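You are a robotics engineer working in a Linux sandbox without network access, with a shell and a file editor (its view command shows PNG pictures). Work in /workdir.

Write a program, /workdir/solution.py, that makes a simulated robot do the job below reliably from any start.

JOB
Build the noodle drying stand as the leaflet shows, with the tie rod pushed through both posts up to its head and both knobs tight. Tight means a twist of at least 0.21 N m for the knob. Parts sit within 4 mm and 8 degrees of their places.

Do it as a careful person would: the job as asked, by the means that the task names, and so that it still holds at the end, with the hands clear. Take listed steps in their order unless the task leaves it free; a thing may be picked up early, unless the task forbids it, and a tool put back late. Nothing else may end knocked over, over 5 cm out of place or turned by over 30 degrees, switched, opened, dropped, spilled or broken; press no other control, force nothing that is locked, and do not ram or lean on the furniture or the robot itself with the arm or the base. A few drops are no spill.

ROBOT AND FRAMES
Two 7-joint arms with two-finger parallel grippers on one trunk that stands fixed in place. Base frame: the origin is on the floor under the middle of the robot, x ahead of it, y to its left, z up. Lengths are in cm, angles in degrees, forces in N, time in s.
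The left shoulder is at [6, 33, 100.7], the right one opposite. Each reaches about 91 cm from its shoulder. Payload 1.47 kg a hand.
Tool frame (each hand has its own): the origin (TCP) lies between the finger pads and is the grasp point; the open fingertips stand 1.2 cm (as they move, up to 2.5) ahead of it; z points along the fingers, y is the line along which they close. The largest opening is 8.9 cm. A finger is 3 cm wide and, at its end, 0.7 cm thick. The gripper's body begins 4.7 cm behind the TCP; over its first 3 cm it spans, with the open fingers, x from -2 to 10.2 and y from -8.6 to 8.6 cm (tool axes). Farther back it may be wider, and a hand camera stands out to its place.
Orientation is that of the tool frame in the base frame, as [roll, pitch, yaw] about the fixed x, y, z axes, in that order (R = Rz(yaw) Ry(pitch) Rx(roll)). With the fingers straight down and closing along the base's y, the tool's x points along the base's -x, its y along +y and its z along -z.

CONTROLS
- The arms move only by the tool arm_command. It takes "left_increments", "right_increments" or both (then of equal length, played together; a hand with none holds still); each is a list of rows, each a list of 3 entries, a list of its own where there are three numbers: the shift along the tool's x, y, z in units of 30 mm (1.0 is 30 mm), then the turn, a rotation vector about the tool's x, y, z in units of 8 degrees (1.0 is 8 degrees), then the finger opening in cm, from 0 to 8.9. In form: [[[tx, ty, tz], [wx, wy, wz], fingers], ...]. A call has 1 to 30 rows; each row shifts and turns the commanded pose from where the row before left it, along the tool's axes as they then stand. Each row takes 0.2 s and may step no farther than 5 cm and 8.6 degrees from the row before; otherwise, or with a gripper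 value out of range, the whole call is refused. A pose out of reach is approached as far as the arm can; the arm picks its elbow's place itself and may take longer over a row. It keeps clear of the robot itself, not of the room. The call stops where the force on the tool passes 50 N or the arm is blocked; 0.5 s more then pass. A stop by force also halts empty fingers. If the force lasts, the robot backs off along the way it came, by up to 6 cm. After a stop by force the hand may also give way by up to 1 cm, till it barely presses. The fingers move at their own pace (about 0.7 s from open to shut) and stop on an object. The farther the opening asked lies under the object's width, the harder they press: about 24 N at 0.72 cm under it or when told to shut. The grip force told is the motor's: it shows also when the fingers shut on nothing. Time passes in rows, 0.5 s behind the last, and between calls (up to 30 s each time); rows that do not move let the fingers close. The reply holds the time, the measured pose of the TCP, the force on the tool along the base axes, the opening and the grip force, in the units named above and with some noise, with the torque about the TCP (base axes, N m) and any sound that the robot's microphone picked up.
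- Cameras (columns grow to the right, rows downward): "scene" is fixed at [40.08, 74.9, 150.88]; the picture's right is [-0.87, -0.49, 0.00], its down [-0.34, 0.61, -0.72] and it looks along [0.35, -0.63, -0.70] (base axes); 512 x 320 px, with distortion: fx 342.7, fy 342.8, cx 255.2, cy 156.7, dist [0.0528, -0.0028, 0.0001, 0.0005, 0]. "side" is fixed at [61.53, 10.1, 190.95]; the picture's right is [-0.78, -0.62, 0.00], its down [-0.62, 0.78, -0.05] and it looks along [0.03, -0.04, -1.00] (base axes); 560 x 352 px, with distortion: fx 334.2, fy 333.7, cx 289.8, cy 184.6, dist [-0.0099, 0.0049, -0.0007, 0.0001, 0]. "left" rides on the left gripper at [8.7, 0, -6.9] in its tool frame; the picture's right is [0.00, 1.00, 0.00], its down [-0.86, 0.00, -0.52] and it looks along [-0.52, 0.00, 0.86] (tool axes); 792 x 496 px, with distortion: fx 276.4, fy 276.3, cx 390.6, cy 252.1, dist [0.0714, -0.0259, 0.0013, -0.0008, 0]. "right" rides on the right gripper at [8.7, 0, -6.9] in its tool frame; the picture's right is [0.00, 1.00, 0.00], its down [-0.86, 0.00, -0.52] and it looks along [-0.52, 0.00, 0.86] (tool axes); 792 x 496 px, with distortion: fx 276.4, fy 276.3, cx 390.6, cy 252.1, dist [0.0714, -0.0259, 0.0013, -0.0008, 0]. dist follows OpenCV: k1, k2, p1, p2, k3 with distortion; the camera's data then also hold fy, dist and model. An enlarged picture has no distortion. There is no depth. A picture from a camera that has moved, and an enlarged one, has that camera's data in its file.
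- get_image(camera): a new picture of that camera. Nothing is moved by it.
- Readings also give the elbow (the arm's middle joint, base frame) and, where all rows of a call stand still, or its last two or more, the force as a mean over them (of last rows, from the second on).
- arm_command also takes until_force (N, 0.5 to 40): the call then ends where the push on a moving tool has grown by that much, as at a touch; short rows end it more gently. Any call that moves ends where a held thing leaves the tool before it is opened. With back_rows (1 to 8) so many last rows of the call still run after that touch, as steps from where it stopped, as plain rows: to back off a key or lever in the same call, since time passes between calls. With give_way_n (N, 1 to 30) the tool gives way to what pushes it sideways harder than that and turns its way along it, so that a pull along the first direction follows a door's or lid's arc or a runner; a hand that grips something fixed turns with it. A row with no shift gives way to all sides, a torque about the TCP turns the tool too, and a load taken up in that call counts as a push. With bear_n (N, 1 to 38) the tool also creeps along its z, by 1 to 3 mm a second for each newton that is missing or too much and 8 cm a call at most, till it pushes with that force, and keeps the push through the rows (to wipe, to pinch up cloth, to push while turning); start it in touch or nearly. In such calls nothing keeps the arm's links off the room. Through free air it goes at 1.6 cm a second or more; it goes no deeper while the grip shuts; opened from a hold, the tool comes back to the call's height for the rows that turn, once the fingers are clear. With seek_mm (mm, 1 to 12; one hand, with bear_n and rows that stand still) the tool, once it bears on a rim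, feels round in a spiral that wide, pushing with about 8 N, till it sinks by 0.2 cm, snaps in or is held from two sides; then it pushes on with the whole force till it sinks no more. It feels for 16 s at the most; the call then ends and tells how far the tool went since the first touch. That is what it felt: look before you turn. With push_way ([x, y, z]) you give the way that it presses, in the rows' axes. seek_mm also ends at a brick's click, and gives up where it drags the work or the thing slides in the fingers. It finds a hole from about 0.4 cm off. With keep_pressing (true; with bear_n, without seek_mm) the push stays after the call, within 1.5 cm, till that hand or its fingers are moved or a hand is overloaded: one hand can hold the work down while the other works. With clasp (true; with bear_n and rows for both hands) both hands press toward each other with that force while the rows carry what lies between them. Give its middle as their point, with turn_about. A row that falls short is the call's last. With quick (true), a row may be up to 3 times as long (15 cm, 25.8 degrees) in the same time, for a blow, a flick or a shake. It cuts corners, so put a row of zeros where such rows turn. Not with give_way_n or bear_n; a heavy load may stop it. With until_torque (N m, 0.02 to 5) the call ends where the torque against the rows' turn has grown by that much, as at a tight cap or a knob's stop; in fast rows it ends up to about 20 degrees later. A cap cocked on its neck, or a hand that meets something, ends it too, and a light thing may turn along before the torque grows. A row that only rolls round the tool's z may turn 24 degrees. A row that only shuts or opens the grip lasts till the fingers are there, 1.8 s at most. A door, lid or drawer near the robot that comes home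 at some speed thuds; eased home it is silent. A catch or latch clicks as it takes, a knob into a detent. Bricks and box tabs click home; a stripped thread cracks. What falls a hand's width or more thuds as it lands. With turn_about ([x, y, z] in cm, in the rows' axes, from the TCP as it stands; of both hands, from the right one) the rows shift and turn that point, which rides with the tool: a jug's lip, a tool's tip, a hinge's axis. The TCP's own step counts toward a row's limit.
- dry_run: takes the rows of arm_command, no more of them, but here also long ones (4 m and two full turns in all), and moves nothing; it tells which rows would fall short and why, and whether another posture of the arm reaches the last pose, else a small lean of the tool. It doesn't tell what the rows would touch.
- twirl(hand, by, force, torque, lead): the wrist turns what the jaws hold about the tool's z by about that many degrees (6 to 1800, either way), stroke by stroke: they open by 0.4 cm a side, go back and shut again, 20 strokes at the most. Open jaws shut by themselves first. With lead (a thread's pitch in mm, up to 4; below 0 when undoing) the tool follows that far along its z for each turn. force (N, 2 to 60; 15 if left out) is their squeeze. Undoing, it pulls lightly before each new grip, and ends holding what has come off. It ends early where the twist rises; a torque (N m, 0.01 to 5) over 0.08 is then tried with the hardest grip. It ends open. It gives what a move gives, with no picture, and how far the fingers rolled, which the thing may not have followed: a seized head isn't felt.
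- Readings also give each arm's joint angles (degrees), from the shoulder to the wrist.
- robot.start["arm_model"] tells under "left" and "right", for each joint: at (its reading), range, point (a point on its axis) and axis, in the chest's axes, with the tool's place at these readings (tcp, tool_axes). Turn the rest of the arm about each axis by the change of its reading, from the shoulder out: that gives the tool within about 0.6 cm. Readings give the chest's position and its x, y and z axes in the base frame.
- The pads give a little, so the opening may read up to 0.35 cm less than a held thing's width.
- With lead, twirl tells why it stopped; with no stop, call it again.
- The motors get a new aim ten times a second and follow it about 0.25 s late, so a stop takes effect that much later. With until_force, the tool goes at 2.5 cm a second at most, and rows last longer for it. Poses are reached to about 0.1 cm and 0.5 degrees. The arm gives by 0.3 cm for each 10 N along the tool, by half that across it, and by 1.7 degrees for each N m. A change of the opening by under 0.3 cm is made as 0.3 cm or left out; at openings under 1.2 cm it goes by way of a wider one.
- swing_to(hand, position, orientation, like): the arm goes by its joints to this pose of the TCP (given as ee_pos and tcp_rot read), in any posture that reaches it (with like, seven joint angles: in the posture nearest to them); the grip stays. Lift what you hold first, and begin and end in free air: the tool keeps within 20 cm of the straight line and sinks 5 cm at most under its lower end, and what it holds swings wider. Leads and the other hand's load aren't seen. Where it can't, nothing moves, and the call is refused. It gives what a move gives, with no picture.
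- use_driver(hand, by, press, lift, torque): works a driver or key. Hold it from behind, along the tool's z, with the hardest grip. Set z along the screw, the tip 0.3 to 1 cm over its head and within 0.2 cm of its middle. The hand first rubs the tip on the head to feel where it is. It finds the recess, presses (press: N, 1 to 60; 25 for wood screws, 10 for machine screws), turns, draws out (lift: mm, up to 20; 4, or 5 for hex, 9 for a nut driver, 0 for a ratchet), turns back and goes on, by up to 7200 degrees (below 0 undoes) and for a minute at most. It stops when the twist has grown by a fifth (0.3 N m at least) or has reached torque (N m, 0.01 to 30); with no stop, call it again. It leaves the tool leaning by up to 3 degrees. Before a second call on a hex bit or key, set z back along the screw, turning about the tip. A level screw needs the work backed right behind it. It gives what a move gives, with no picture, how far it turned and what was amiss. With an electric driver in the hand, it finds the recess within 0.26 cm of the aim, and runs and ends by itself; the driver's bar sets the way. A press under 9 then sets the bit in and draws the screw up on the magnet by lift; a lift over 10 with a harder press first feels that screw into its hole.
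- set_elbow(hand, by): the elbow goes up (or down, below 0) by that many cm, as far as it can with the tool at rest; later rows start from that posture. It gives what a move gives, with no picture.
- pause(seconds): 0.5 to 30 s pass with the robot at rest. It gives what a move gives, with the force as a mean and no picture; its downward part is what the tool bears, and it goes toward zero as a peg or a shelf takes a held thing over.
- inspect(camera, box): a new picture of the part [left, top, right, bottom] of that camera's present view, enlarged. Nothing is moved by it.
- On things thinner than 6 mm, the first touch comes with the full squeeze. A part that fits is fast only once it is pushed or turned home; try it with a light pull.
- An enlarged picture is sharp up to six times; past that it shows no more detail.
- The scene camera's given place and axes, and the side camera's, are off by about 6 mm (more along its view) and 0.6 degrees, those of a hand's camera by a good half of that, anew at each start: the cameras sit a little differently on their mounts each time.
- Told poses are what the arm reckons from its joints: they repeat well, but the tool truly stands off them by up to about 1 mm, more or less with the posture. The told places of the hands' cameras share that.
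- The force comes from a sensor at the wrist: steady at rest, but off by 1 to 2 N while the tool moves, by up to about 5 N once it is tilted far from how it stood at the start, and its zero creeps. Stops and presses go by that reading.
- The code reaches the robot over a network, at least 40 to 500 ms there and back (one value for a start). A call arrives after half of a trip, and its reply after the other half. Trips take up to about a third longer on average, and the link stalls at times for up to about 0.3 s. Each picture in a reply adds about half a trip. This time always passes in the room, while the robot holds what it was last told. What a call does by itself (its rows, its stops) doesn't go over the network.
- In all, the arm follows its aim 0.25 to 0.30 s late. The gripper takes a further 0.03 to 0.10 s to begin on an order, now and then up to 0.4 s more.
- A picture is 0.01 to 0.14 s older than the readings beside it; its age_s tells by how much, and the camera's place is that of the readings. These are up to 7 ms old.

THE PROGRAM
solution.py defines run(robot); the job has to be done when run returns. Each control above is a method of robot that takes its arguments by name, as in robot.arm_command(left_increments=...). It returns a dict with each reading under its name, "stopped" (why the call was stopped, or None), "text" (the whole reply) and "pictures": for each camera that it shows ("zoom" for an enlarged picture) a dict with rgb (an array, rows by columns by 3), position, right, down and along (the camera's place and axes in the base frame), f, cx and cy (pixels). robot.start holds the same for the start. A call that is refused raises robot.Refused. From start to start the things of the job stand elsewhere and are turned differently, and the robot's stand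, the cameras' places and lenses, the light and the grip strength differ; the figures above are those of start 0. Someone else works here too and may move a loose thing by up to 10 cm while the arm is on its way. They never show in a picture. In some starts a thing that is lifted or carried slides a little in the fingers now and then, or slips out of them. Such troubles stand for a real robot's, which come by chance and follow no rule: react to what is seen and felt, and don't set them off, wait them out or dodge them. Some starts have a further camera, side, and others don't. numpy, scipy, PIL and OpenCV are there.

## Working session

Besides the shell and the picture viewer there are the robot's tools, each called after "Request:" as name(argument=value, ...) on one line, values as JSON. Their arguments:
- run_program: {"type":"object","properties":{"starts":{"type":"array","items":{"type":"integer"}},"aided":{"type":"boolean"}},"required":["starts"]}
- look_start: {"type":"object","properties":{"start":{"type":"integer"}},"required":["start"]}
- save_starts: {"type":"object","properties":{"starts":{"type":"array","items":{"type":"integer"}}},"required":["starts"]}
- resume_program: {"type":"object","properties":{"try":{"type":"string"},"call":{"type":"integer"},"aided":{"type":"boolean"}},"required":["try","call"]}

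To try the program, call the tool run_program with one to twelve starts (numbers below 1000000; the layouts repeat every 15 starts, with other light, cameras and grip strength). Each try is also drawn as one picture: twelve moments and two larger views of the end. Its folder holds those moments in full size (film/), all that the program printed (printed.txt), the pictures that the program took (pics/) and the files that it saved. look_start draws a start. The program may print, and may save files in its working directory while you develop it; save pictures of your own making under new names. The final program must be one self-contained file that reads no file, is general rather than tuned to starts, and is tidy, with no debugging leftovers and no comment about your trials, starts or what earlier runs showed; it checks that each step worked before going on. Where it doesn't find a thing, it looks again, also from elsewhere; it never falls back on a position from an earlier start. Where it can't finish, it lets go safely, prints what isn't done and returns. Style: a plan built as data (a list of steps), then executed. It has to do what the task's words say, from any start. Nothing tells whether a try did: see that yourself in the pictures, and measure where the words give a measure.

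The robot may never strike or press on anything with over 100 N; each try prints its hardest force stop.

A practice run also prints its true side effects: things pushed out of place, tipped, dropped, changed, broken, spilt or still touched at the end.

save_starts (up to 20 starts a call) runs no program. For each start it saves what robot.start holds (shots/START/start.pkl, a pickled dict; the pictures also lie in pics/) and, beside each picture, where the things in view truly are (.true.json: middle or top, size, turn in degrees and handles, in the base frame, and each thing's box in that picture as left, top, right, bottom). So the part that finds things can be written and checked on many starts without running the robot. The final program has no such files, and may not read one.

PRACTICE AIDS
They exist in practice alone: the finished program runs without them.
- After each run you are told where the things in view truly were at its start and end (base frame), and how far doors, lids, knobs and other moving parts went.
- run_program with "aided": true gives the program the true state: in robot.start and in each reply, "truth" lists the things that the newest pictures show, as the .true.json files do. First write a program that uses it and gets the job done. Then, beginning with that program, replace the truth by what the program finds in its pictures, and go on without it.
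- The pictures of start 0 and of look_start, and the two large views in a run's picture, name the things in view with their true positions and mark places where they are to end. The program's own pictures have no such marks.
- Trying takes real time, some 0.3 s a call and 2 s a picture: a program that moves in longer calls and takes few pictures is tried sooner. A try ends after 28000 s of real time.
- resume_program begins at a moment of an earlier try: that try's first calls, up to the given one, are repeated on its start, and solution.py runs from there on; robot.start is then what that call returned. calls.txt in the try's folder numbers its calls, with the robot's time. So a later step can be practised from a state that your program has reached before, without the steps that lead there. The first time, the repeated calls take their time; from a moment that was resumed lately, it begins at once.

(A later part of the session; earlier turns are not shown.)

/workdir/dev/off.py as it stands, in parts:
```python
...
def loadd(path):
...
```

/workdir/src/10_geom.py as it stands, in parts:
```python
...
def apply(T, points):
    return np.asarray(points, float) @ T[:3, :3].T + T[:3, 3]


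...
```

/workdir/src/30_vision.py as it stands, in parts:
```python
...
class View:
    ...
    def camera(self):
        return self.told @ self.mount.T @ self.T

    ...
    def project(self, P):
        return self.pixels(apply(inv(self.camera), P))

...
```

```bash
cd /workdir && cat dev/hooks.py dev/devrun.py dev/lg.sh dev/sec.sh dev/twin.py dev/off.py dev/show.py dev/ed.py; ls runs/033_start0 | head -30
```

```text
# ================================================================ development hooks
import pickle, os, time, traceback
from PIL import Image
np.set_printoptions(precision=2, suppress=True, linewidth=200)
NCALL=[0]; NOW=[0]; TRUTH=[None]; VERBOSE=[1]
LOG=open('log.txt','w',buffering=1)
def log(*a): print(*a,file=LOG)
_call=Rig.call
def _c(self,name,**a):
    r=_call(self,name,**a); NCALL[0]+=1
    if 't' in r: NOW[0]=r['t']
    if r.get('truth'): TRUTH[0]=r['truth']
    if name not in ('get_image','inspect','dry_run'):
        side=a.get('hand') or ('left' if 'left_increments' in a else 'right' if 'right_increments' in a else None)
        extra=[l for l in r['text'].split('\n') if not l.startswith(('t:','left_','right_','chest')) and 'joints allow' not in l]
        for h in self.hands:
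            if side in (None,h.side) and (VERBOSE[0] or extra):
                log(f'  #{NCALL[0]} {NOW[0]:.0f}s {name[:5]} {h.side[0]}',h.T[:3,3],'f',h.force,'tq',h.torque,'gap',h.gap,'q',h.joints.round().astype(int),len(a.get(h.side+'_increments',[])) or '',{k:v for k,v in a.items() if 'incre' not in k and k not in('hand','position','orientation','like')} or '',[e[:400] for e in extra] or '')
    return r
Rig.call=_c
_vi=View.__init__
def _v(self,picture,mount,tools,gaps):
    _vi(self,picture,mount,tools,gaps); self.pic=dict(picture); self.gaps=gaps
    self.side=min(tools,key=lambda s:np.linalg.norm(apply(tools[s],EYE)-self.told[:3,3])) if tools else None
View.__init__=_v
def draw(view,parts,scene,scale=2,reach=2):
    im=cv2.resize(view.rgb.astype(np.uint8),None,fx=scale,fy=scale,interpolation=cv2.INTER_CUBIC)
    for p in parts:
        e=Edges(view,p,scene,reach)
        if not len(e.P): continue
        uv=view.project(apply(p.pose_in(view),e.P)); h=e.hits()
        for (u,v),ok in zip(uv,h):
            cv2.circle(im,(int(((u+.5)*scale-.5)*16),int(((v+.5)*scale-.5)*16)),14,(0,255,0) if ok else (255,0,255),-1,cv2.LINE_AA,4)
    return im
def snap(name,view,parts,scene):
    Image.fromarray(draw(view,parts,scene)).save(f'dbg_{NCALL[0]:03d}_{name}.jpg',quality=88)

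class Stop(Exception): pass
STEPS=[0]
def note(*things):
    if things and isinstance(things[0],str) and things[0]=='step':
        job,name=things[1:]
        save_state(job)
        log('=====',name,'from call',NCALL[0],'t %.0f'%NOW[0]); 
        STEPS[0]+=1
        if STEPS[0]>STOP: raise Stop()
        return
    if things and isinstance(things[0],str) and things[0]=='trouble':
        tb=traceback.extract_tb(things[1].__traceback__)
        log('!!!!! trouble at call',NCALL[0],things[1],'|',' < '.join(f'{f.name}:{f.lineno}' for f in tb[::-1][:6])); print('   at call',NCALL[0]); return
    txt=[]; part=views=scene=None
    for t in things:
        if isinstance(t,Part): part=t; txt.append(t.name)
        elif isinstance(t,list) and t and isinstance(t[0],View): views=t
        elif isinstance(t,list) and t and isinstance(t[0],Part): scene=t
        elif isinstance(t,float): txt.append('%.2f'%t)
        else: txt.append(str(t))
    if part is not None and TRUTH[0] and views:
        T=part.pose_in(views[-1]); mid={'post':[0,0,11.2],'tie rod':[0,0,13.6],"tie rod's head":[0,0,13.6],'bar':[0,0,1],'knob':[0,0,1.1],'pan':[0,0,1.1],'board':[0,0,-1.1]}.get(part.name,[0,0,0])
        c=apply(T,mid); tt=min(TRUTH[0],key=lambda t:np.linalg.norm(np.array(t['centre'])-c))
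        txt.append(f"| est-true {c-tt['centre']} {tt['name']} yaw {tt['yaw']} tilt {tt['tilt']}")
    log('*',*txt)
    if views and part is not None:
        fn=f'dbg_{NCALL[0]:03d}_'+part.name.replace(" ","").replace("'","")
        if SNAPS>=0: pickle.dump(dict(views=[dict(pic=v.pic,side=v.side,mount=vars(v.mount),tools=v.tools,gaps=v.gaps,T=v.T) for v in views],scene=[(p.name,p.T,p.hand.side if p.hand else None) for p in scene+([] if part in scene else [part])],part=scene.index(part) if part in scene else len(scene),truth=TRUTH[0]),open(fn+'.pkl','wb'))
        if SNAPS>0: Image.fromarray(np.vstack([draw(v,[part]+scene[:1],scene) for v in views[-2:]])).save(fn+'.jpg',quality=85)
def save_state(job):
    if job.board is None: return
    parts=job.scene; idx={id(p):k for k,p in enumerate(parts)}
    st=dict(table=job.table,parts=[(p.name,p.T,p.hand.side if p.hand else None,p.key,p.seat) for p in parts],built={k:idx[id(p)] for k,p in job.built.items()},loose=[idx[id(p)] for p in job.loose],done=set(job.done),
            hands={h.side:(h.mount.T,h.mount.margin,h.opening,h.mount.cast) for h in job.rig.hands},ncall=NCALL[0],arm_model=job.rig.robot.start['arm_model'],chest=job.rig.robot.start['chest position'])
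    pickle.dump(st,open(f'state_{NCALL[0]:03d}.pkl','wb'))
def load_state(robot,path):
    st=pickle.load(open(path,'rb')); robot.start.setdefault('arm_model',st['arm_model']); robot.start.setdefault('chest position',st['chest'])
    job=Job(robot); H={h.side:h for h in job.rig.hands}; parts=[]
    for n,T,h,key,seat in st['parts']:
        p=Part(n,KINDS[n].shape,T); parts.append(p); p.key=key; p.seat=seat
        if h: p.hand=H[h]; H[h].load=p; p.gap=H[h].gap
    job.table=st['table']; job.board=parts[0]; job.built={k:parts[i] for k,i in st['built'].items()}; job.loose=[parts[i] for i in st['loose']]; job.done=set(st['done'])
    for s,(T,m,o,c) in st['hands'].items(): H[s].mount.cast=c; H[s].mount.T=T; H[s].mount.margin=m; H[s].opening=o
    NCALL[0]=st['ncall']
    return job
def run(robot):
    job=Job(robot) if not RESUME else load_state(robot,RESUME)
    try: carry_out(job)
    except Stop: pass
    except Exception:
        print(traceback.format_exc()[-900:]); log(traceback.format_exc())
    print('end at call',NCALL[0],'t %.0f'%NOW[0],'cpu %.0f'%time.process_time())
#!/bin/bash
# compact log of a run
sed -e 's/ q \[[^]]*\]//' -e "s/'push_way[^]]*\]//" -e 's/  */ /g' /workdir/runs/$1*/log.txt | cut -c1-${2:-220}
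#!/bin/bash
# sec.sh RUN fromcall tocall [width]: log between two calls, without the stock lines
sed -e 's/ q \[[^]]*\]//' -e "s/'push_way[^]]*\]//" -e 's/  */ /g' /workdir/runs/$1/log.txt | awk -v a=$2 -v b=$3 '/^ #/{n=substr($1,2)+0} n>=a && n<=b' | grep -v '^\* stock\|^\* loose\| swing ' | sed -e 's/arm_c //' -e 's/the force on the tool changed by as much.*/F/' -e 's/measure //' -e 's/\[ /[/g' -e 's/ \]/]/g' | cut -c1-${4:-190}
"""Kinematic dry run: planning only, with true poses plus noise."""
import sys,glob,pickle,json,os
for f in sorted(glob.glob('/workdir/src/*.py')): exec(compile(open(f).read(),f,'exec'))
np.set_printoptions(precision=1, suppress=True, linewidth=170)
src=open('/workdir/dev/off.py').read(); exec(src[src.index('def lying'):src.index('def flat_spread')])
OUT=[]
def note(*t):
    if t and isinstance(t[0],str) and t[0]=='step': OUT.append('== '+t[2])
    if t and isinstance(t[0],str) and t[0]=='trouble':
        import traceback
        OUT.append('!! '+str(t[1])+' '+' < '.join(f'{f.name}:{f.lineno}' for f in traceback.extract_tb(t[1].__traceback__)[::-1][:5]))
class Robot:
    class Refused(Exception): pass
    def __init__(s,n): s.start=pickle.load(open(f'/workdir/shots/{n%15}/start.pkl','rb'))
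def _play(self,rows,**o):
    T=self.command
    for shift,spin,_ in rows: T=T@twist(np.r_[np.multiply(shift,3),np.multiply(spin,8)]); self.trail.append(T)
    self.T=self.command=T
    self.gap=self.opening if self.opening>0 else (0 if sys._getframe(2).f_code.co_name in('hold_board','thread_tie_rod') and self.side=='left' or self.gap==0 else getattr(self,'next_width',0))
    if self.opening==0 and self.side=='left' and any(f.name=='hold_board' for f in __import__('traceback').extract_stack()): self.gap=0
    if 'until_torque' in o: return 'stop'
def _swing(self,goal,nxt):
    q,ok=self.arm.posture(goal,nxt)
    if not ok: OUT.append(f'   uneasy {self.side} {nxt[:3,3]} {q}')
    self.T=self.command=goal
Hand.play=_play; Hand.swing=_swing; Rig.look=lambda s,h:None
_co=Job.close_on
def _close(self,t,out):
    t.hand.next_width=t.width; _co(self,t,out); t.hand.next_width=2*KNOB_RADIUS
    T=t.hand.T; OUT.append(f'   pick {t.hand.side} {t.part.name} at {T[:3,3]} z{T[:3,2]} y{T[:3,1]} play {(t.opening-t.width)/2:.2f}')
Job.close_on=_close
_lg=Job.let_go
def _let(self,t,key):
    T=t.hand.T; q,ok=t.hand.arm.posture(T,T); OUT.append(f'   drop {t.hand.side} at {T[:3,3]} z{T[:3,2]} x{T[:3,0]} {"" if ok else "UNEASY"}'); _lg(self,t,key)
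Job.let_go=_let
_feel=Hand.feel
def _f(self,goal,force,step=0.25):
    who=sys._getframe(1).f_code.co_name
    if who=='lower': goal=shifted(goal,0.5*Z)
    if who=='thread_tie_rod': goal=shifted(goal,-2*Y)
    _feel(self,goal,force,step); return who=='hold_board'
Hand.feel=_f
Workplace.measure=lambda *a,**k:None
Workplace.follow_stand=lambda *a,**k:None
Workplace.take_stock=lambda *a,**k:None
def wring(job,end): return 1
def knob_height(job,end,views):
    job.built['knob',end].T=job.built['bar',end].T@pose(BAR_HIGH*Z); return 0
NAMES={'base board':'board','flour pan':'pan','notched bar':'bar','drying rod':'rod'}
def make(n,seed):
    rng=np.random.default_rng(seed); job=Job(Robot(n)); S=truth_scene(n)
    for p in S:
        p.name=NAMES.get(p.name,p.name); p.T=shifted(p.T,rng.normal(0,0.06,3)*[1,1,0.5]); p.home=p.T
    job.board=[p for p in S if p.name=='board'][0]; job.loose=[p for p in S if p.name!='board']; job.done.add('survey')
    for h in job.rig.hands: h.T=h.command=home(h)
    return job
def play(job,verbose=False,tag=''):
    import io
    OUT.clear(); t=time.time()
    with contextlib.redirect_stdout(io.StringIO()): carry_out(job)
    bad=[]
    for i,l in enumerate(OUT):
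        if l.startswith('=='): step=l
        if l.startswith('!!') or 'uneasy' in l.lower() or 'play 0.20' in l: bad.append(step+' '+l)
    print(tag,'done' if 'clear' in job.done else 'FAILED','%.0fs'%(time.time()-t))
    print('\n'.join(OUT) if verbose else '\n'.join(dict.fromkeys(bad)),flush=True)
if __name__=='__main__':
    for n in eval(sys.argv[1]): play(make(n,n),len(sys.argv)>2,n)
import sys, json, glob, os
from PIL import Image
for f in sorted(glob.glob('/workdir/src/[1-3]*.py')): exec(open(f).read())
np.set_printoptions(precision=3, suppress=True, linewidth=170)
TOLD={'left':pose([8.605,0.14,-6.883],np.c_[[0,1,0],[-0.856,0,-0.517],[-0.517,0,0.856]]),'right':pose([8.648,-0.052,-7.008],np.c_[[0,1,0],[-0.856,0,-0.517],[-0.517,0,0.856]])}
def loadv(path,side,mount,gap=8.9):
    c=json.load(open(path[:-4]+'.json')); c['rgb']=np.array(Image.open(path).convert('RGB'))
    v=View(c,mount,{}, {side:gap}); v.tools={side:v.told@inv(TOLD[side])}; v.path=path
    return v
def draw(view,parts,scene,scale=2,reach=2,crop=None):
    im=cv2.resize(view.rgb.astype(np.uint8),None,fx=scale,fy=scale,interpolation=cv2.INTER_CUBIC)
    for p in parts:
        e=Edges(view,p,scene,reach)
        if not len(e.P): continue
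        uv=view.project(apply(p.pose_in(view),e.P)); h=e.hits()
        for (u,v),ok in zip(uv,h):
            cv2.circle(im,(int(((u+.5)*scale-.5)*16),int(((v+.5)*scale-.5)*16)),16,(0,255,0) if ok else (255,0,255),-1,cv2.LINE_AA,4)
    if crop: im=im[crop[1]*scale:crop[3]*scale,crop[0]*scale:crop[2]*scale]
    return im
def lying(c,yaw,back):
    R=rot(Z,yaw)@rot(Y,90); return pose(np.array(c)-back*R[:,2],R)
def from_truth(t):
    c=np.array(t['centre'],float); n=t['name']; y=t['yaw']+90
    if n=='base board': return Part(n,BOARD,pose([c[0],c[1],76.84],rot(Z,y)))
    if n=='flour pan': return Part(n,PAN,pose([c[0],c[1],74],rot(Z,y)))
    if n=='post': return Part(n,POST,lying(c,y,11.2))
    if n=='notched bar': return Part(n,BAR,pose([c[0],c[1],74],rot(Z,y)))
    if n=='tie rod': return Part(n,TIE,lying(c,y,13.6))
    if n=='drying rod': return Part(n,ROD,lying(c,y,0))
    if n=='knob': return Part(n,KNOB,pose([c[0],c[1],74]))
def truth_scene(s):
    th={}
    for f in glob.glob(f'/workdir/shots/{s%15}/pics/*.true.json'):
        for t in json.load(open(f))['things']: th[(t['name'],tuple(t['centre']))]=t
    return [p for p in (from_truth(t) for k,t in sorted(th.items())) if p]
def flat_spread(p,s=1,a=3):
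    if p.shape in (POST,): return [0,s,s,a,0,0]
    if p.shape in (TIE,ROD): return [0.1,s,s,a,0.5,0]
    if p.shape is KNOB: return [s,s,0,0,0,0]
    return [s,s,0,0,0,a]
DOWN=np.diag([-1.,1,-1])
import pickle,time
class _H:
    def __init__(s,side): s.side=side
def loadd(path):
    d=pickle.load(open(path,'rb')); V=[]
    for v in d['views']:
        m=Mount(); vars(m).update(v['mount']); w=View(v['pic'],m,v['tools'],v['gaps']); w.T=v['T']; w.pic=v['pic']; w.side=v['side']; V.append(w)
    S=[]
    for n,T,h in d['scene']:
        p=Part(n,KINDS[n].shape if n in KINDS else HEAD,T); p.hand=_H(h) if h else None; S.append(p)
    return V,S,(S[d['part']] if d['part'] is not None else None),d['truth']
import sys; sys.path.insert(0,'/workdir/dev')
from off import *
# show.py out.png pkl... : every view of each pickle, with the part drawn
out=sys.argv[1]; rows=[]
for f in sys.argv[2:]:
    V,S,p,tr=loadd(f)
    ims=[draw(v,[p],S,scale=2) for v in V[-2:]]
    while len(ims)<2: ims.append(0*ims[0])
    rows.append(np.hstack(ims))
im=np.vstack(rows); s=min(1,2000/im.shape[1])
Image.fromarray(cv2.resize(im,None,fx=s,fy=s,interpolation=cv2.INTER_AREA)).save(out)
def sub(path,a,b,n=1):
    path='/workdir/'+path; s=open(path).read(); assert a in s,(path,a); open(path,'w').write(s.replace(a,b) if n==0 else s.replace(a,b,n))
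calls.txt
dbg_031_pan.pkl
dbg_033_pan.pkl
dbg_041_pan.pkl
dbg_047_pan.pkl
dbg_056_post.pkl
dbg_058_post.pkl
dbg_066_post.pkl
dbg_071_post.pkl
dbg_080_post.pkl
dbg_082_post.pkl
dbg_090_post.pkl
dbg_095_post.pkl
dbg_104_tierod.pkl
dbg_106_tierod.pkl
dbg_114_post.pkl
dbg_114_tierod.pkl
dbg_117_post.pkl
dbg_117_tierod.pkl
dbg_136_tierod.pkl
dbg_144_post.pkl
dbg_144_tierod.pkl
dbg_147_post.pkl
dbg_147_tierod.pkl
dbg_150_post.pkl
dbg_150_tierod.pkl
dbg_165_post.pkl
dbg_165_tierodshead.pkl
dbg_172_bar.pkl
dbg_174_bar.pkl
```

View /workdir/start0/pics/000_scene.png

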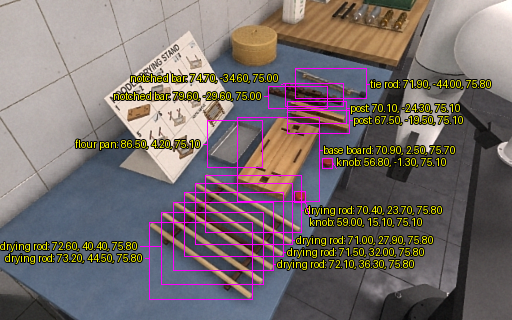

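```bash
cd /workdir && python3 dev/show.py /tmp/a.png runs/033_start0/dbg_104_tierod.pkl runs/033_start0/dbg_106_tierod.pkl && dev/sec.sh 033_start0 96 166
```

```text
 #96 184s r [64.03 -10.66 108.07] f [0. 0.5 0.2] tq [-0.01 0.03 -0.06] gap 3.33 6 
 #98 189s l [65.57 2. 107.98] f [0.8 0.2 -0.3] tq [0. 0.05 -0.16] gap 1.47 6 
===== tie rod through the right post from call 99 t 192
 #101 197s l [57.47 -10.92 85.37] f [0.3 0.2 -0.7] tq [0.07 -0.05 -0.01] gap 1.47 6 
 #103 201s r [63.56 -50.45 86.1] f [-0.1 0.5 -0.2] tq [-0.04 -0.02 -0.05] gap 2.4 6 
* tie rod 0.98 193 [0.1 -0.36 0.32 -1.03 0.46 -0.01] | est-true [0.22 -0. -0.02] tie rod yaw -99.0 tilt 90
 #105 204s r [65.07 -43.06 81.94] f [0. 0.2 0.] tq [-0.02 0.01 -0.03] gap 2.4 3 
* tie rod 0.77 326 [-0.05 -0.01 -0.33 0.24 -0.51 0.] | est-true [-0.11 -0.02 0.16] tie rod yaw -99.0 tilt 90
 #107 206s r [64.83 -43.02 80.6] f [0.4 -0.2 0.1] tq [0.03 0.06 0.01] gap 2.4 1 
 #108 209s r [64.78 -42.82 78.03] f [0. 0.2 -0.1] tq [-0.03 -0.01 -0.02] gap 2.4 6 {'until_force': 5} 
 #109 210s r [64.78 -42.79 78.04] f [0. 0.2 -0.1] tq [-0.03 -0.01 -0.02] gap 1.22 1 
 #110 211s r [64.73 -42.77 82.08] f [0.2 0. -1.1] tq [0. 0.1 -0.01] gap 1.22 2 
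 #111 215s r [72.09 -37.29 86.33] f [-0.1 0.3 -1.5] tq [-0.05 -0.01 -0.03] gap 1.22 13 
 #112 216s r [71.97 -35.02 86.26] f [0.1 0. -1.5] tq [-0.01 0.01 0.] gap 1.22 1 
* board 0.72 310 [0.13 -0.04 0. -0. -0. -0.06]
* post 0.93 178 [-0. -0. -0. 0.07 0.2 0.06] | est-true [0.07 -0.11 0.1] post yaw -87.0 tilt 0
* post on board [-0. -12.98 -1.92 0.07 0.2 0.06]
* tie rod 0.88 299 [-0.83 0.08 0.24 0.35 8.77 -0.01] | est-true [0.12 0.15 -0.06] tie rod yaw 4.0 tilt 82
* aim error [-0.84 0.37 0.32 0.66 8.76 -0.11]
 #115 219s r [72.25 -35.57 86.54] f [0. 0.8 -1.8] tq [-0.04 0. -0.02] gap 1.22 2 
* board 0.84 446 [-0.04 -0.02 -0. -0. -0. 0.1]
* post 0.94 222 [-0. -0. -0.01 0.06 0.26 -0.03] | est-true [0.07 -0.12 0.09] post yaw -87.0 tilt 0
* post on board [-0. -12.98 -1.93 0.06 0.26 -0.03]
* tie rod 0.93 314 [0.02 0.01 -0.06 -0.08 0.09 0.02] | est-true [0.1 0.12 0.02] tie rod yaw 3.0 tilt 90
* aim error [-0.1 0.03 -0.04 0.09 0.17 -0.06]
 #118 221s l [57.46 -10.94 85.38] f [0. 0.5 -0.7] tq [0.06 -0.07 -0.07] gap 0.0 1 
 #119 223s l [57.46 -11. 108.03] f [0.5 -0.2 -0.4] tq [0.07 0. 0.02] gap 0.0 6 
 #121 230s l [74.75 17.14 81.62] f [0.4 0. -0.2] tq [0.02 0.04 -0.1] gap 0.0 12 
 #122 232s l [74.75 17.04 79.63] f [0.3 0.2 0.9] tq [0.04 0.06 -0.1] gap 0.0 10 {'until_force': 3} ["stopped in row 10 (left hand): F
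 #123 234s l [74.81 17.05 79.61] f [-9.3 2.9 18.4] tq [-0.03 0.3 -0.19] gap 0.0 3 {'bear_n': 20, 'keep_pressing': True, } 
 #124 236s r [72.13 -33.44 86.47] f [0.7 -2.8 -1.] tq [-0.09 0.01 -0.07] gap 1.22 8 {'until_force': 9} 
 #125 239s r [72.01 -30.73 87.13] f [0.3 -3.9 -0.5] tq [0.01 0.01 -0.01] gap 1.22 10 {'until_force': 9} 
 #126 245s r [71.42 -19.76 86.7] f [0.6 -3.9 -0.8] tq [-0.17 0.02 -0.01] gap 1.22 28 {'until_force': 9} 
 #127 248s r [71.14 -15.56 86.53] f [0.1 -3.7 -0.9] tq [-0.16 0. -0.03] gap 1.22 14 {'until_force': 9} 
 #128 249s r [71.1 -15.72 86.47] f [0.4 -0.5 0.2] tq [-0.04 0. 0.03] gap 1.22 1 
 #129 250s r [71.22 -16.08 86.46] f [-0.2 0.3 -1.1] tq [-0.02 0.03 0.01] gap 1.22 1 
 #130 251s r [71.23 -16.1 86.48] f [0.1 0.1 -0.3] tq [0.03 0.01 0.] gap 2.43 1 
 #131 252s r [71.26 -18.14 90.37] f [-0.1 0.2 -0.3] tq [0.01 -0.01 -0.04] gap 2.4 3 
===== tie rod up to its head from call 131 t 252
 #132 255s r [71.27 -18.13 107.95] f [-0.2 0.1 -0.3] tq [0.03 -0.01 -0.03] gap 2.82 5 
 #134 261s r [64.67 -0.5 88.47] f [0.1 0. -0.3] tq [0.01 -0.01 0.01] gap 2.82 5 
* board 0.86 324 [-0.06 -0.09 -0.08 0. -0. -0.08]
* tie rod 0.83 177 [-0.36 0.16 -0.04 0.39 1.35 0.21] | est-true [-0.11 0.07 0.09] tie rod yaw 3.0 tilt 89
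* tie [-0.32 0.15 18.65 0.3 1.21 -0.]
 #137 263s r [67.66 -0.34 86.43] f [0.5 0.1 0.3] tq [-0.02 0.07 0.01] gap 2.82 1 
 #138 265s r [69.73 -0.27 85.05] f [0.4 0.5 0.] tq [-0.02 0.03 -0.04] gap 2.82 5 {'until_force': 5} 
 #139 266s r [69.74 -0.2 85.11] f [0. 0.4 0.1] tq [0. 0.01 -0.03] gap 1.15 1 
 #140 267s r [69.74 -0.18 85.07] f [-0.1 0.2 0.6] tq [-0.1 0.01 -0.08] gap 1.15 1 
 #141 272s r [69.6 5.04 84.89] f [-0.3 -4.5 0.8] tq [-0.24 0. -0.16] gap 1.15 20 {'until_force': 9} 
 #142 273s r [69.46 6. 85.28] f [-0.1 -6.4 0.3] tq [-0.32 -0.03 -0.17] gap 1.15 1 
* board 0.91 249 [-0.04 0.18 0.03 -0. 0. 0.02]
* post 0.86 184 [-0.02 0.06 0.01 0.09 0.18 0.21] | est-true [0.03 0.03 0.06] post yaw -87.0 tilt 0
* post on board [-0.02 13.04 -1.91 0.09 0.18 0.21]
* tie rod 0.64 87 [-0. -0.65 0.04 -1.2 -0.15 -0.01] | est-true [0.11 0.05 0.1] tie rod yaw 3.0 tilt 90
* aim error [-0.05 -0.7 -0.33 -1.06 0.1 -0.27]
 #145 276s r [69.39 6.14 85.21] f [2.3 -6.1 0.3] tq [-0.39 -0.13 0.18] gap 1.22 1 
* board 0.93 261 [0. 0.02 0.01 -0. -0. -0.]
* post 0.85 188 [-0.03 0.06 0.01 0.1 0.18 0.12] | est-true [0.03 0.05 0.07] post yaw -87.0 tilt 0
* post on board [-0.03 13.04 -1.91 0.1 0.18 0.12]
* tie rod 0.72 103 [-0.14 0.02 0.08 -0.13 0.16 0.] | est-true [0.18 0.05 0.19] tie rod yaw 3.0 tilt 90
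* aim error [-0.17 -0.4 -0.13 -0.7 0.36 -0.05]
 #148 279s r [69.3 6.31 85.27] f [1.6 -6.6 2.1] tq [-0.61 -0.07 0.1] gap 1.22 1 
* board 0.95 269 [0.01 0.01 -0.01 -0. -0. -0.]
* post 0.88 195 [-0.01 0.06 -0. 0.1 0.12 0.11] | est-true [0.03 0.06 0.06] post yaw -87.0 tilt 0
* post on board [-0.01 13.04 -1.92 0.1 0.12 0.11]
* tie rod 0.76 108 [0.2 0.3 -0.01 0.68 -0.32 0.01] | est-true [0.03 0.1 -0.06] tie rod yaw 3.0 tilt 90
* aim error [-0.01 0.18 0.02 0.56 -0.1 -0.1]
 #151 283s r [69.06 9.78 85.23] f [0.9 -7.2 0.4] tq [-0.42 -0.04 0.01] gap 1.22 12 {'until_force': 9} 
 #152 287s r [69.12 11. 85.13] f [-0.9 -2.4 0.1] tq [-0.12 -0.01 0.03] gap 1.15 21 {'until_force': 10} ["stopped in row 16 (right hand): F
* tie [-0. 0.09 0.61 0.38 0.3 0.13]
 #153 288s r [69.19 10.72 85.2] f [-0.3 1.1 1.2] tq [0.04 -0.02 0.06] gap 1.15 1 
 #154 289s r [69.14 10.57 85.19] f [0.2 2.4 2.3] tq [0.21 -0.05 0.05] gap 1.15 1 
 #155 290s r [69.21 10.37 85.02] f [0. 0. 0.] tq [0. 0.02 0.] gap 2.82 1 
 #156 292s r [64.05 10.07 88.2] f [-0.1 0.2 0.] tq [-0.01 0.01 -0.03] gap 2.82 4 
 #157 293s l [74.87 17. 81.11] f [0.4 0. -0.5] tq [-0.03 0.03 -0.11] gap 0.0 1 
 #158 294s l [74.92 17.14 82.66] f [0. -0.2 -0.2] tq [0.02 0. -0.06] gap 0.0 1 
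 #159 299s l [74.89 17.33 108.11] f [0.5 -0.4 -0.6] tq [0.01 0.04 -0.11] gap 0.0 15 
 #161 304s r [64.1 10.23 108.07] f [0.1 0.3 0.] tq [-0.01 0.03 -0.03] gap 2.82 5 
 #163 311s r [59.28 -18.68 86.53] f [-0.2 0. 0.] tq [0. 0. -0.01] gap 2.82 6 
* board 0.92 609 [0. -0.07 0.01 0. -0. 0.12]
* post 0.94 199 [0.04 -0.06 -0.04 -1.58 0.2 0.3] | est-true [0. -0.02 0.02] post yaw -87.0 tilt 2
* post on board [0.04 -13.04 -1.96 -1.58 0.2 0.3]
* tie rod's head 0.75 67 [0.09 0.1 -0.03 0.2 0.07 -0.] | est-true [-0.03 -0.02 -0.08] tie rod yaw 3.0 tilt 90
* head gap 0.03
 #166 314s r [59.22 -18.64 108.06] f [0.4 -0.2 0.2] tq [-0.02 0.06 0.03] gap 2.82 6 
```

View /tmp/a.png

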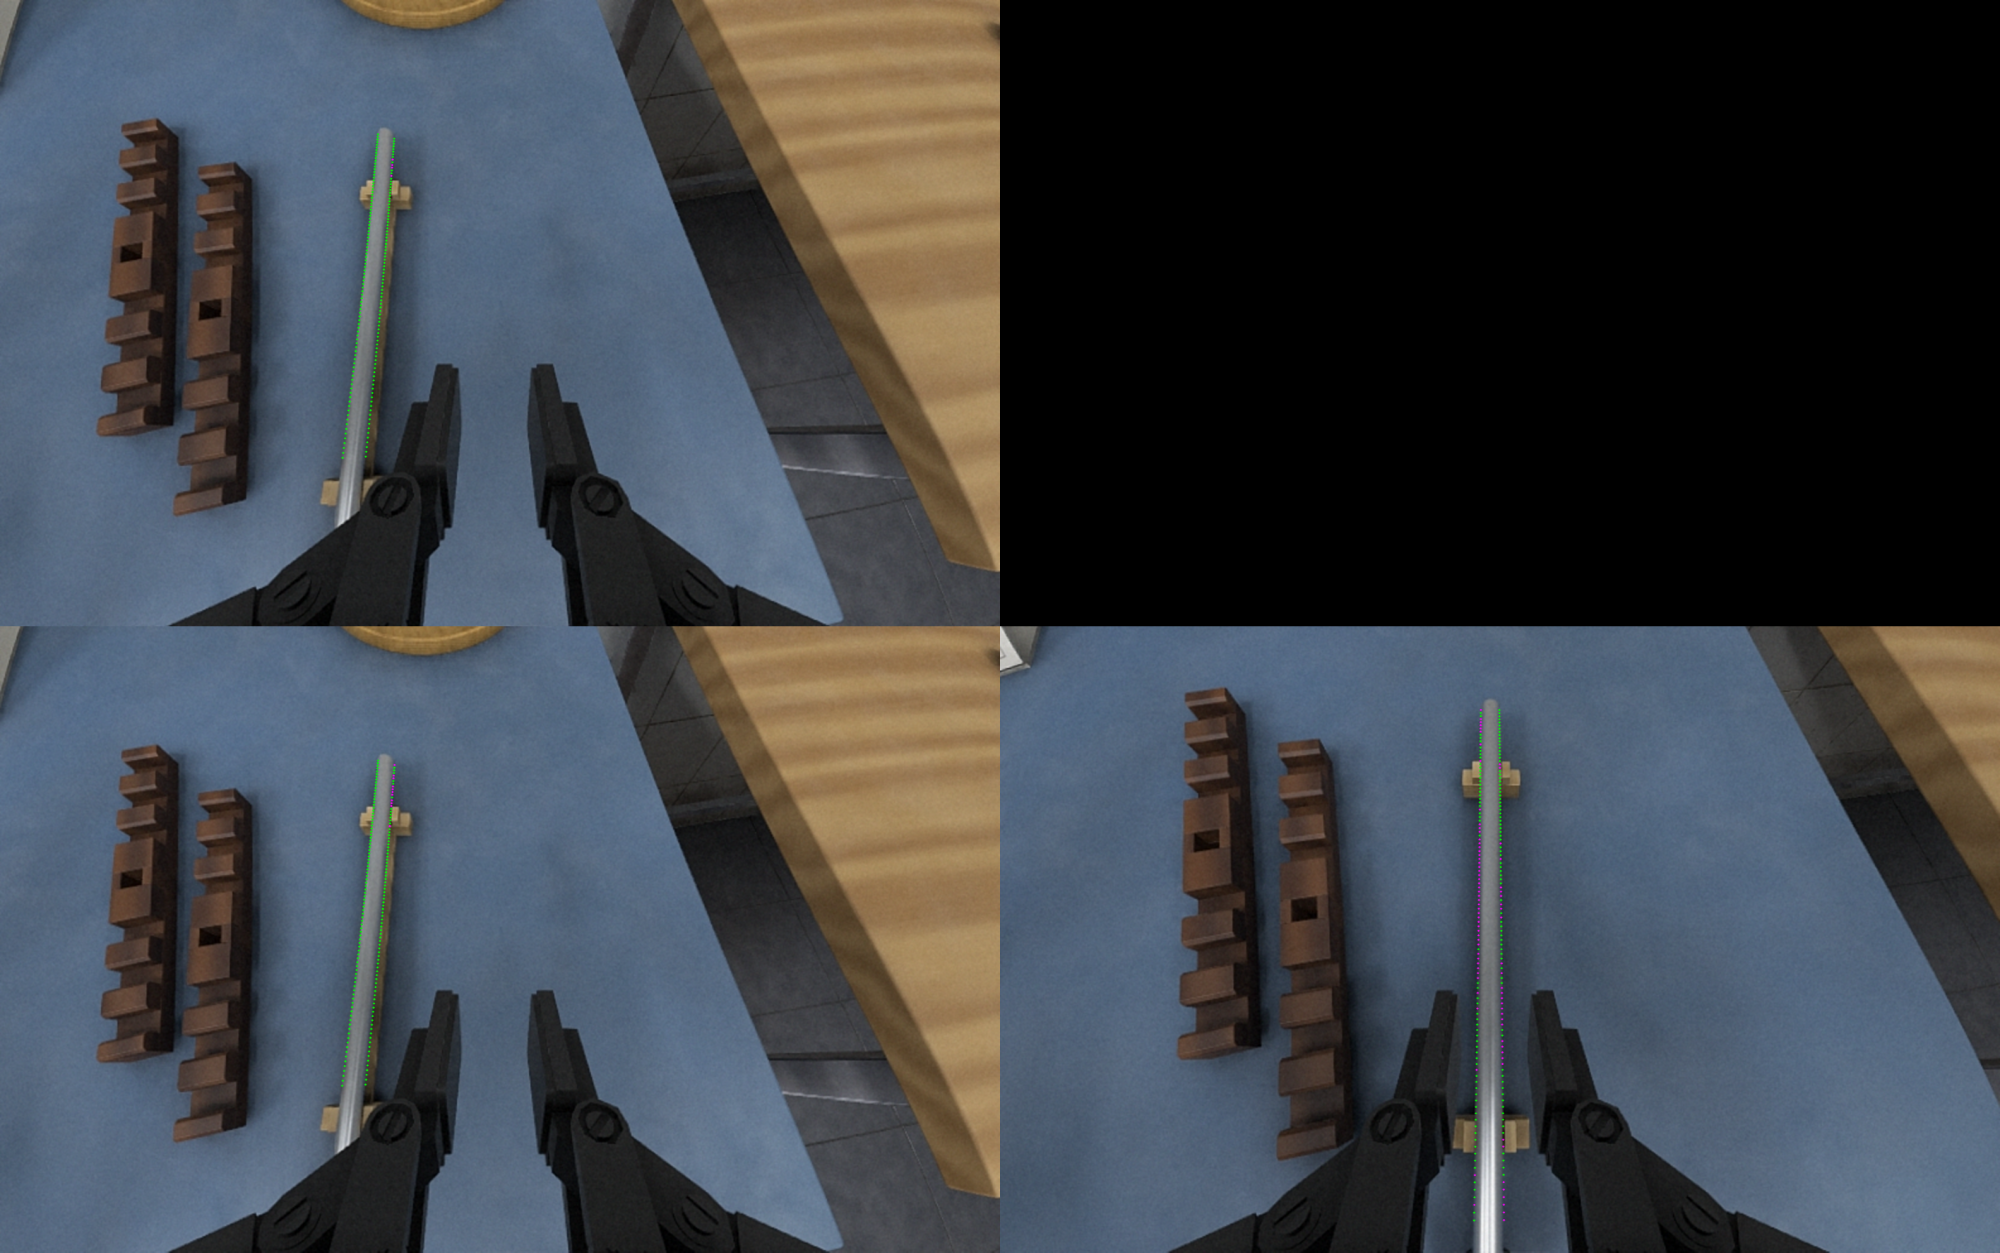

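```bash
cd /workdir && cat > /tmp/t1.py <<'E'
import sys; sys.path.insert(0,'/workdir/dev')
from off import *
V,S,p,tr=loadd('runs/033_start0/dbg_104_tierod.pkl')
v=V[0]
im=cv2.resize(v.rgb.astype(np.uint8),None,fx=6,fy=6,interpolation=cv2.INTER_CUBIC)
print(p.T, v.camera[:3,3])
# lines beside the rod at table heights
for y,z,c in ((-0.5,0,(255,0,0)),(-0.5,0.4,(0,255,0)),(-0.5,0.8,(255,255,0))):
    a=apply(p.T,np.array([[0,0,s] for s in (8,9,16,17)])); a[:,2]=74+z; a[:,1]+=y
    for u in v.project(a): cv2.circle(im,tuple(((u+.5)*6).astype(int)),2,c,-1)
Image.fromarray(im[600:2500,1400:2200].transpose(1,0,2)).save('/tmp/a.png')
E
python3 /tmp/t1.py; ls runs/033_start0/pics | head -30
```

```text
[[ -0.017   0.156   0.988  58.691]
 [  0.003   0.988  -0.156 -41.883]
 [ -1.      0.     -0.017  76.017]
 [  0.      0.      0.      1.   ]] [ 64.005 -50.521  97.305]
000_left.json
000_left.png
000_right.json
000_right.png
000_scene.json
000_scene.png
000_side.json
000_side.png
005_left.json
005_left.png
007_left.json
007_left.png
010_left.json
010_left.png
013_left.json
013_left.png
015_left.json
015_left.png
021_right.json
021_right.png
023_right.json
023_right.png
026_right.json
026_right.png
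028_right.json
028_right.png
031_right.json
031_right.png
041_left.json
041_left.png
```

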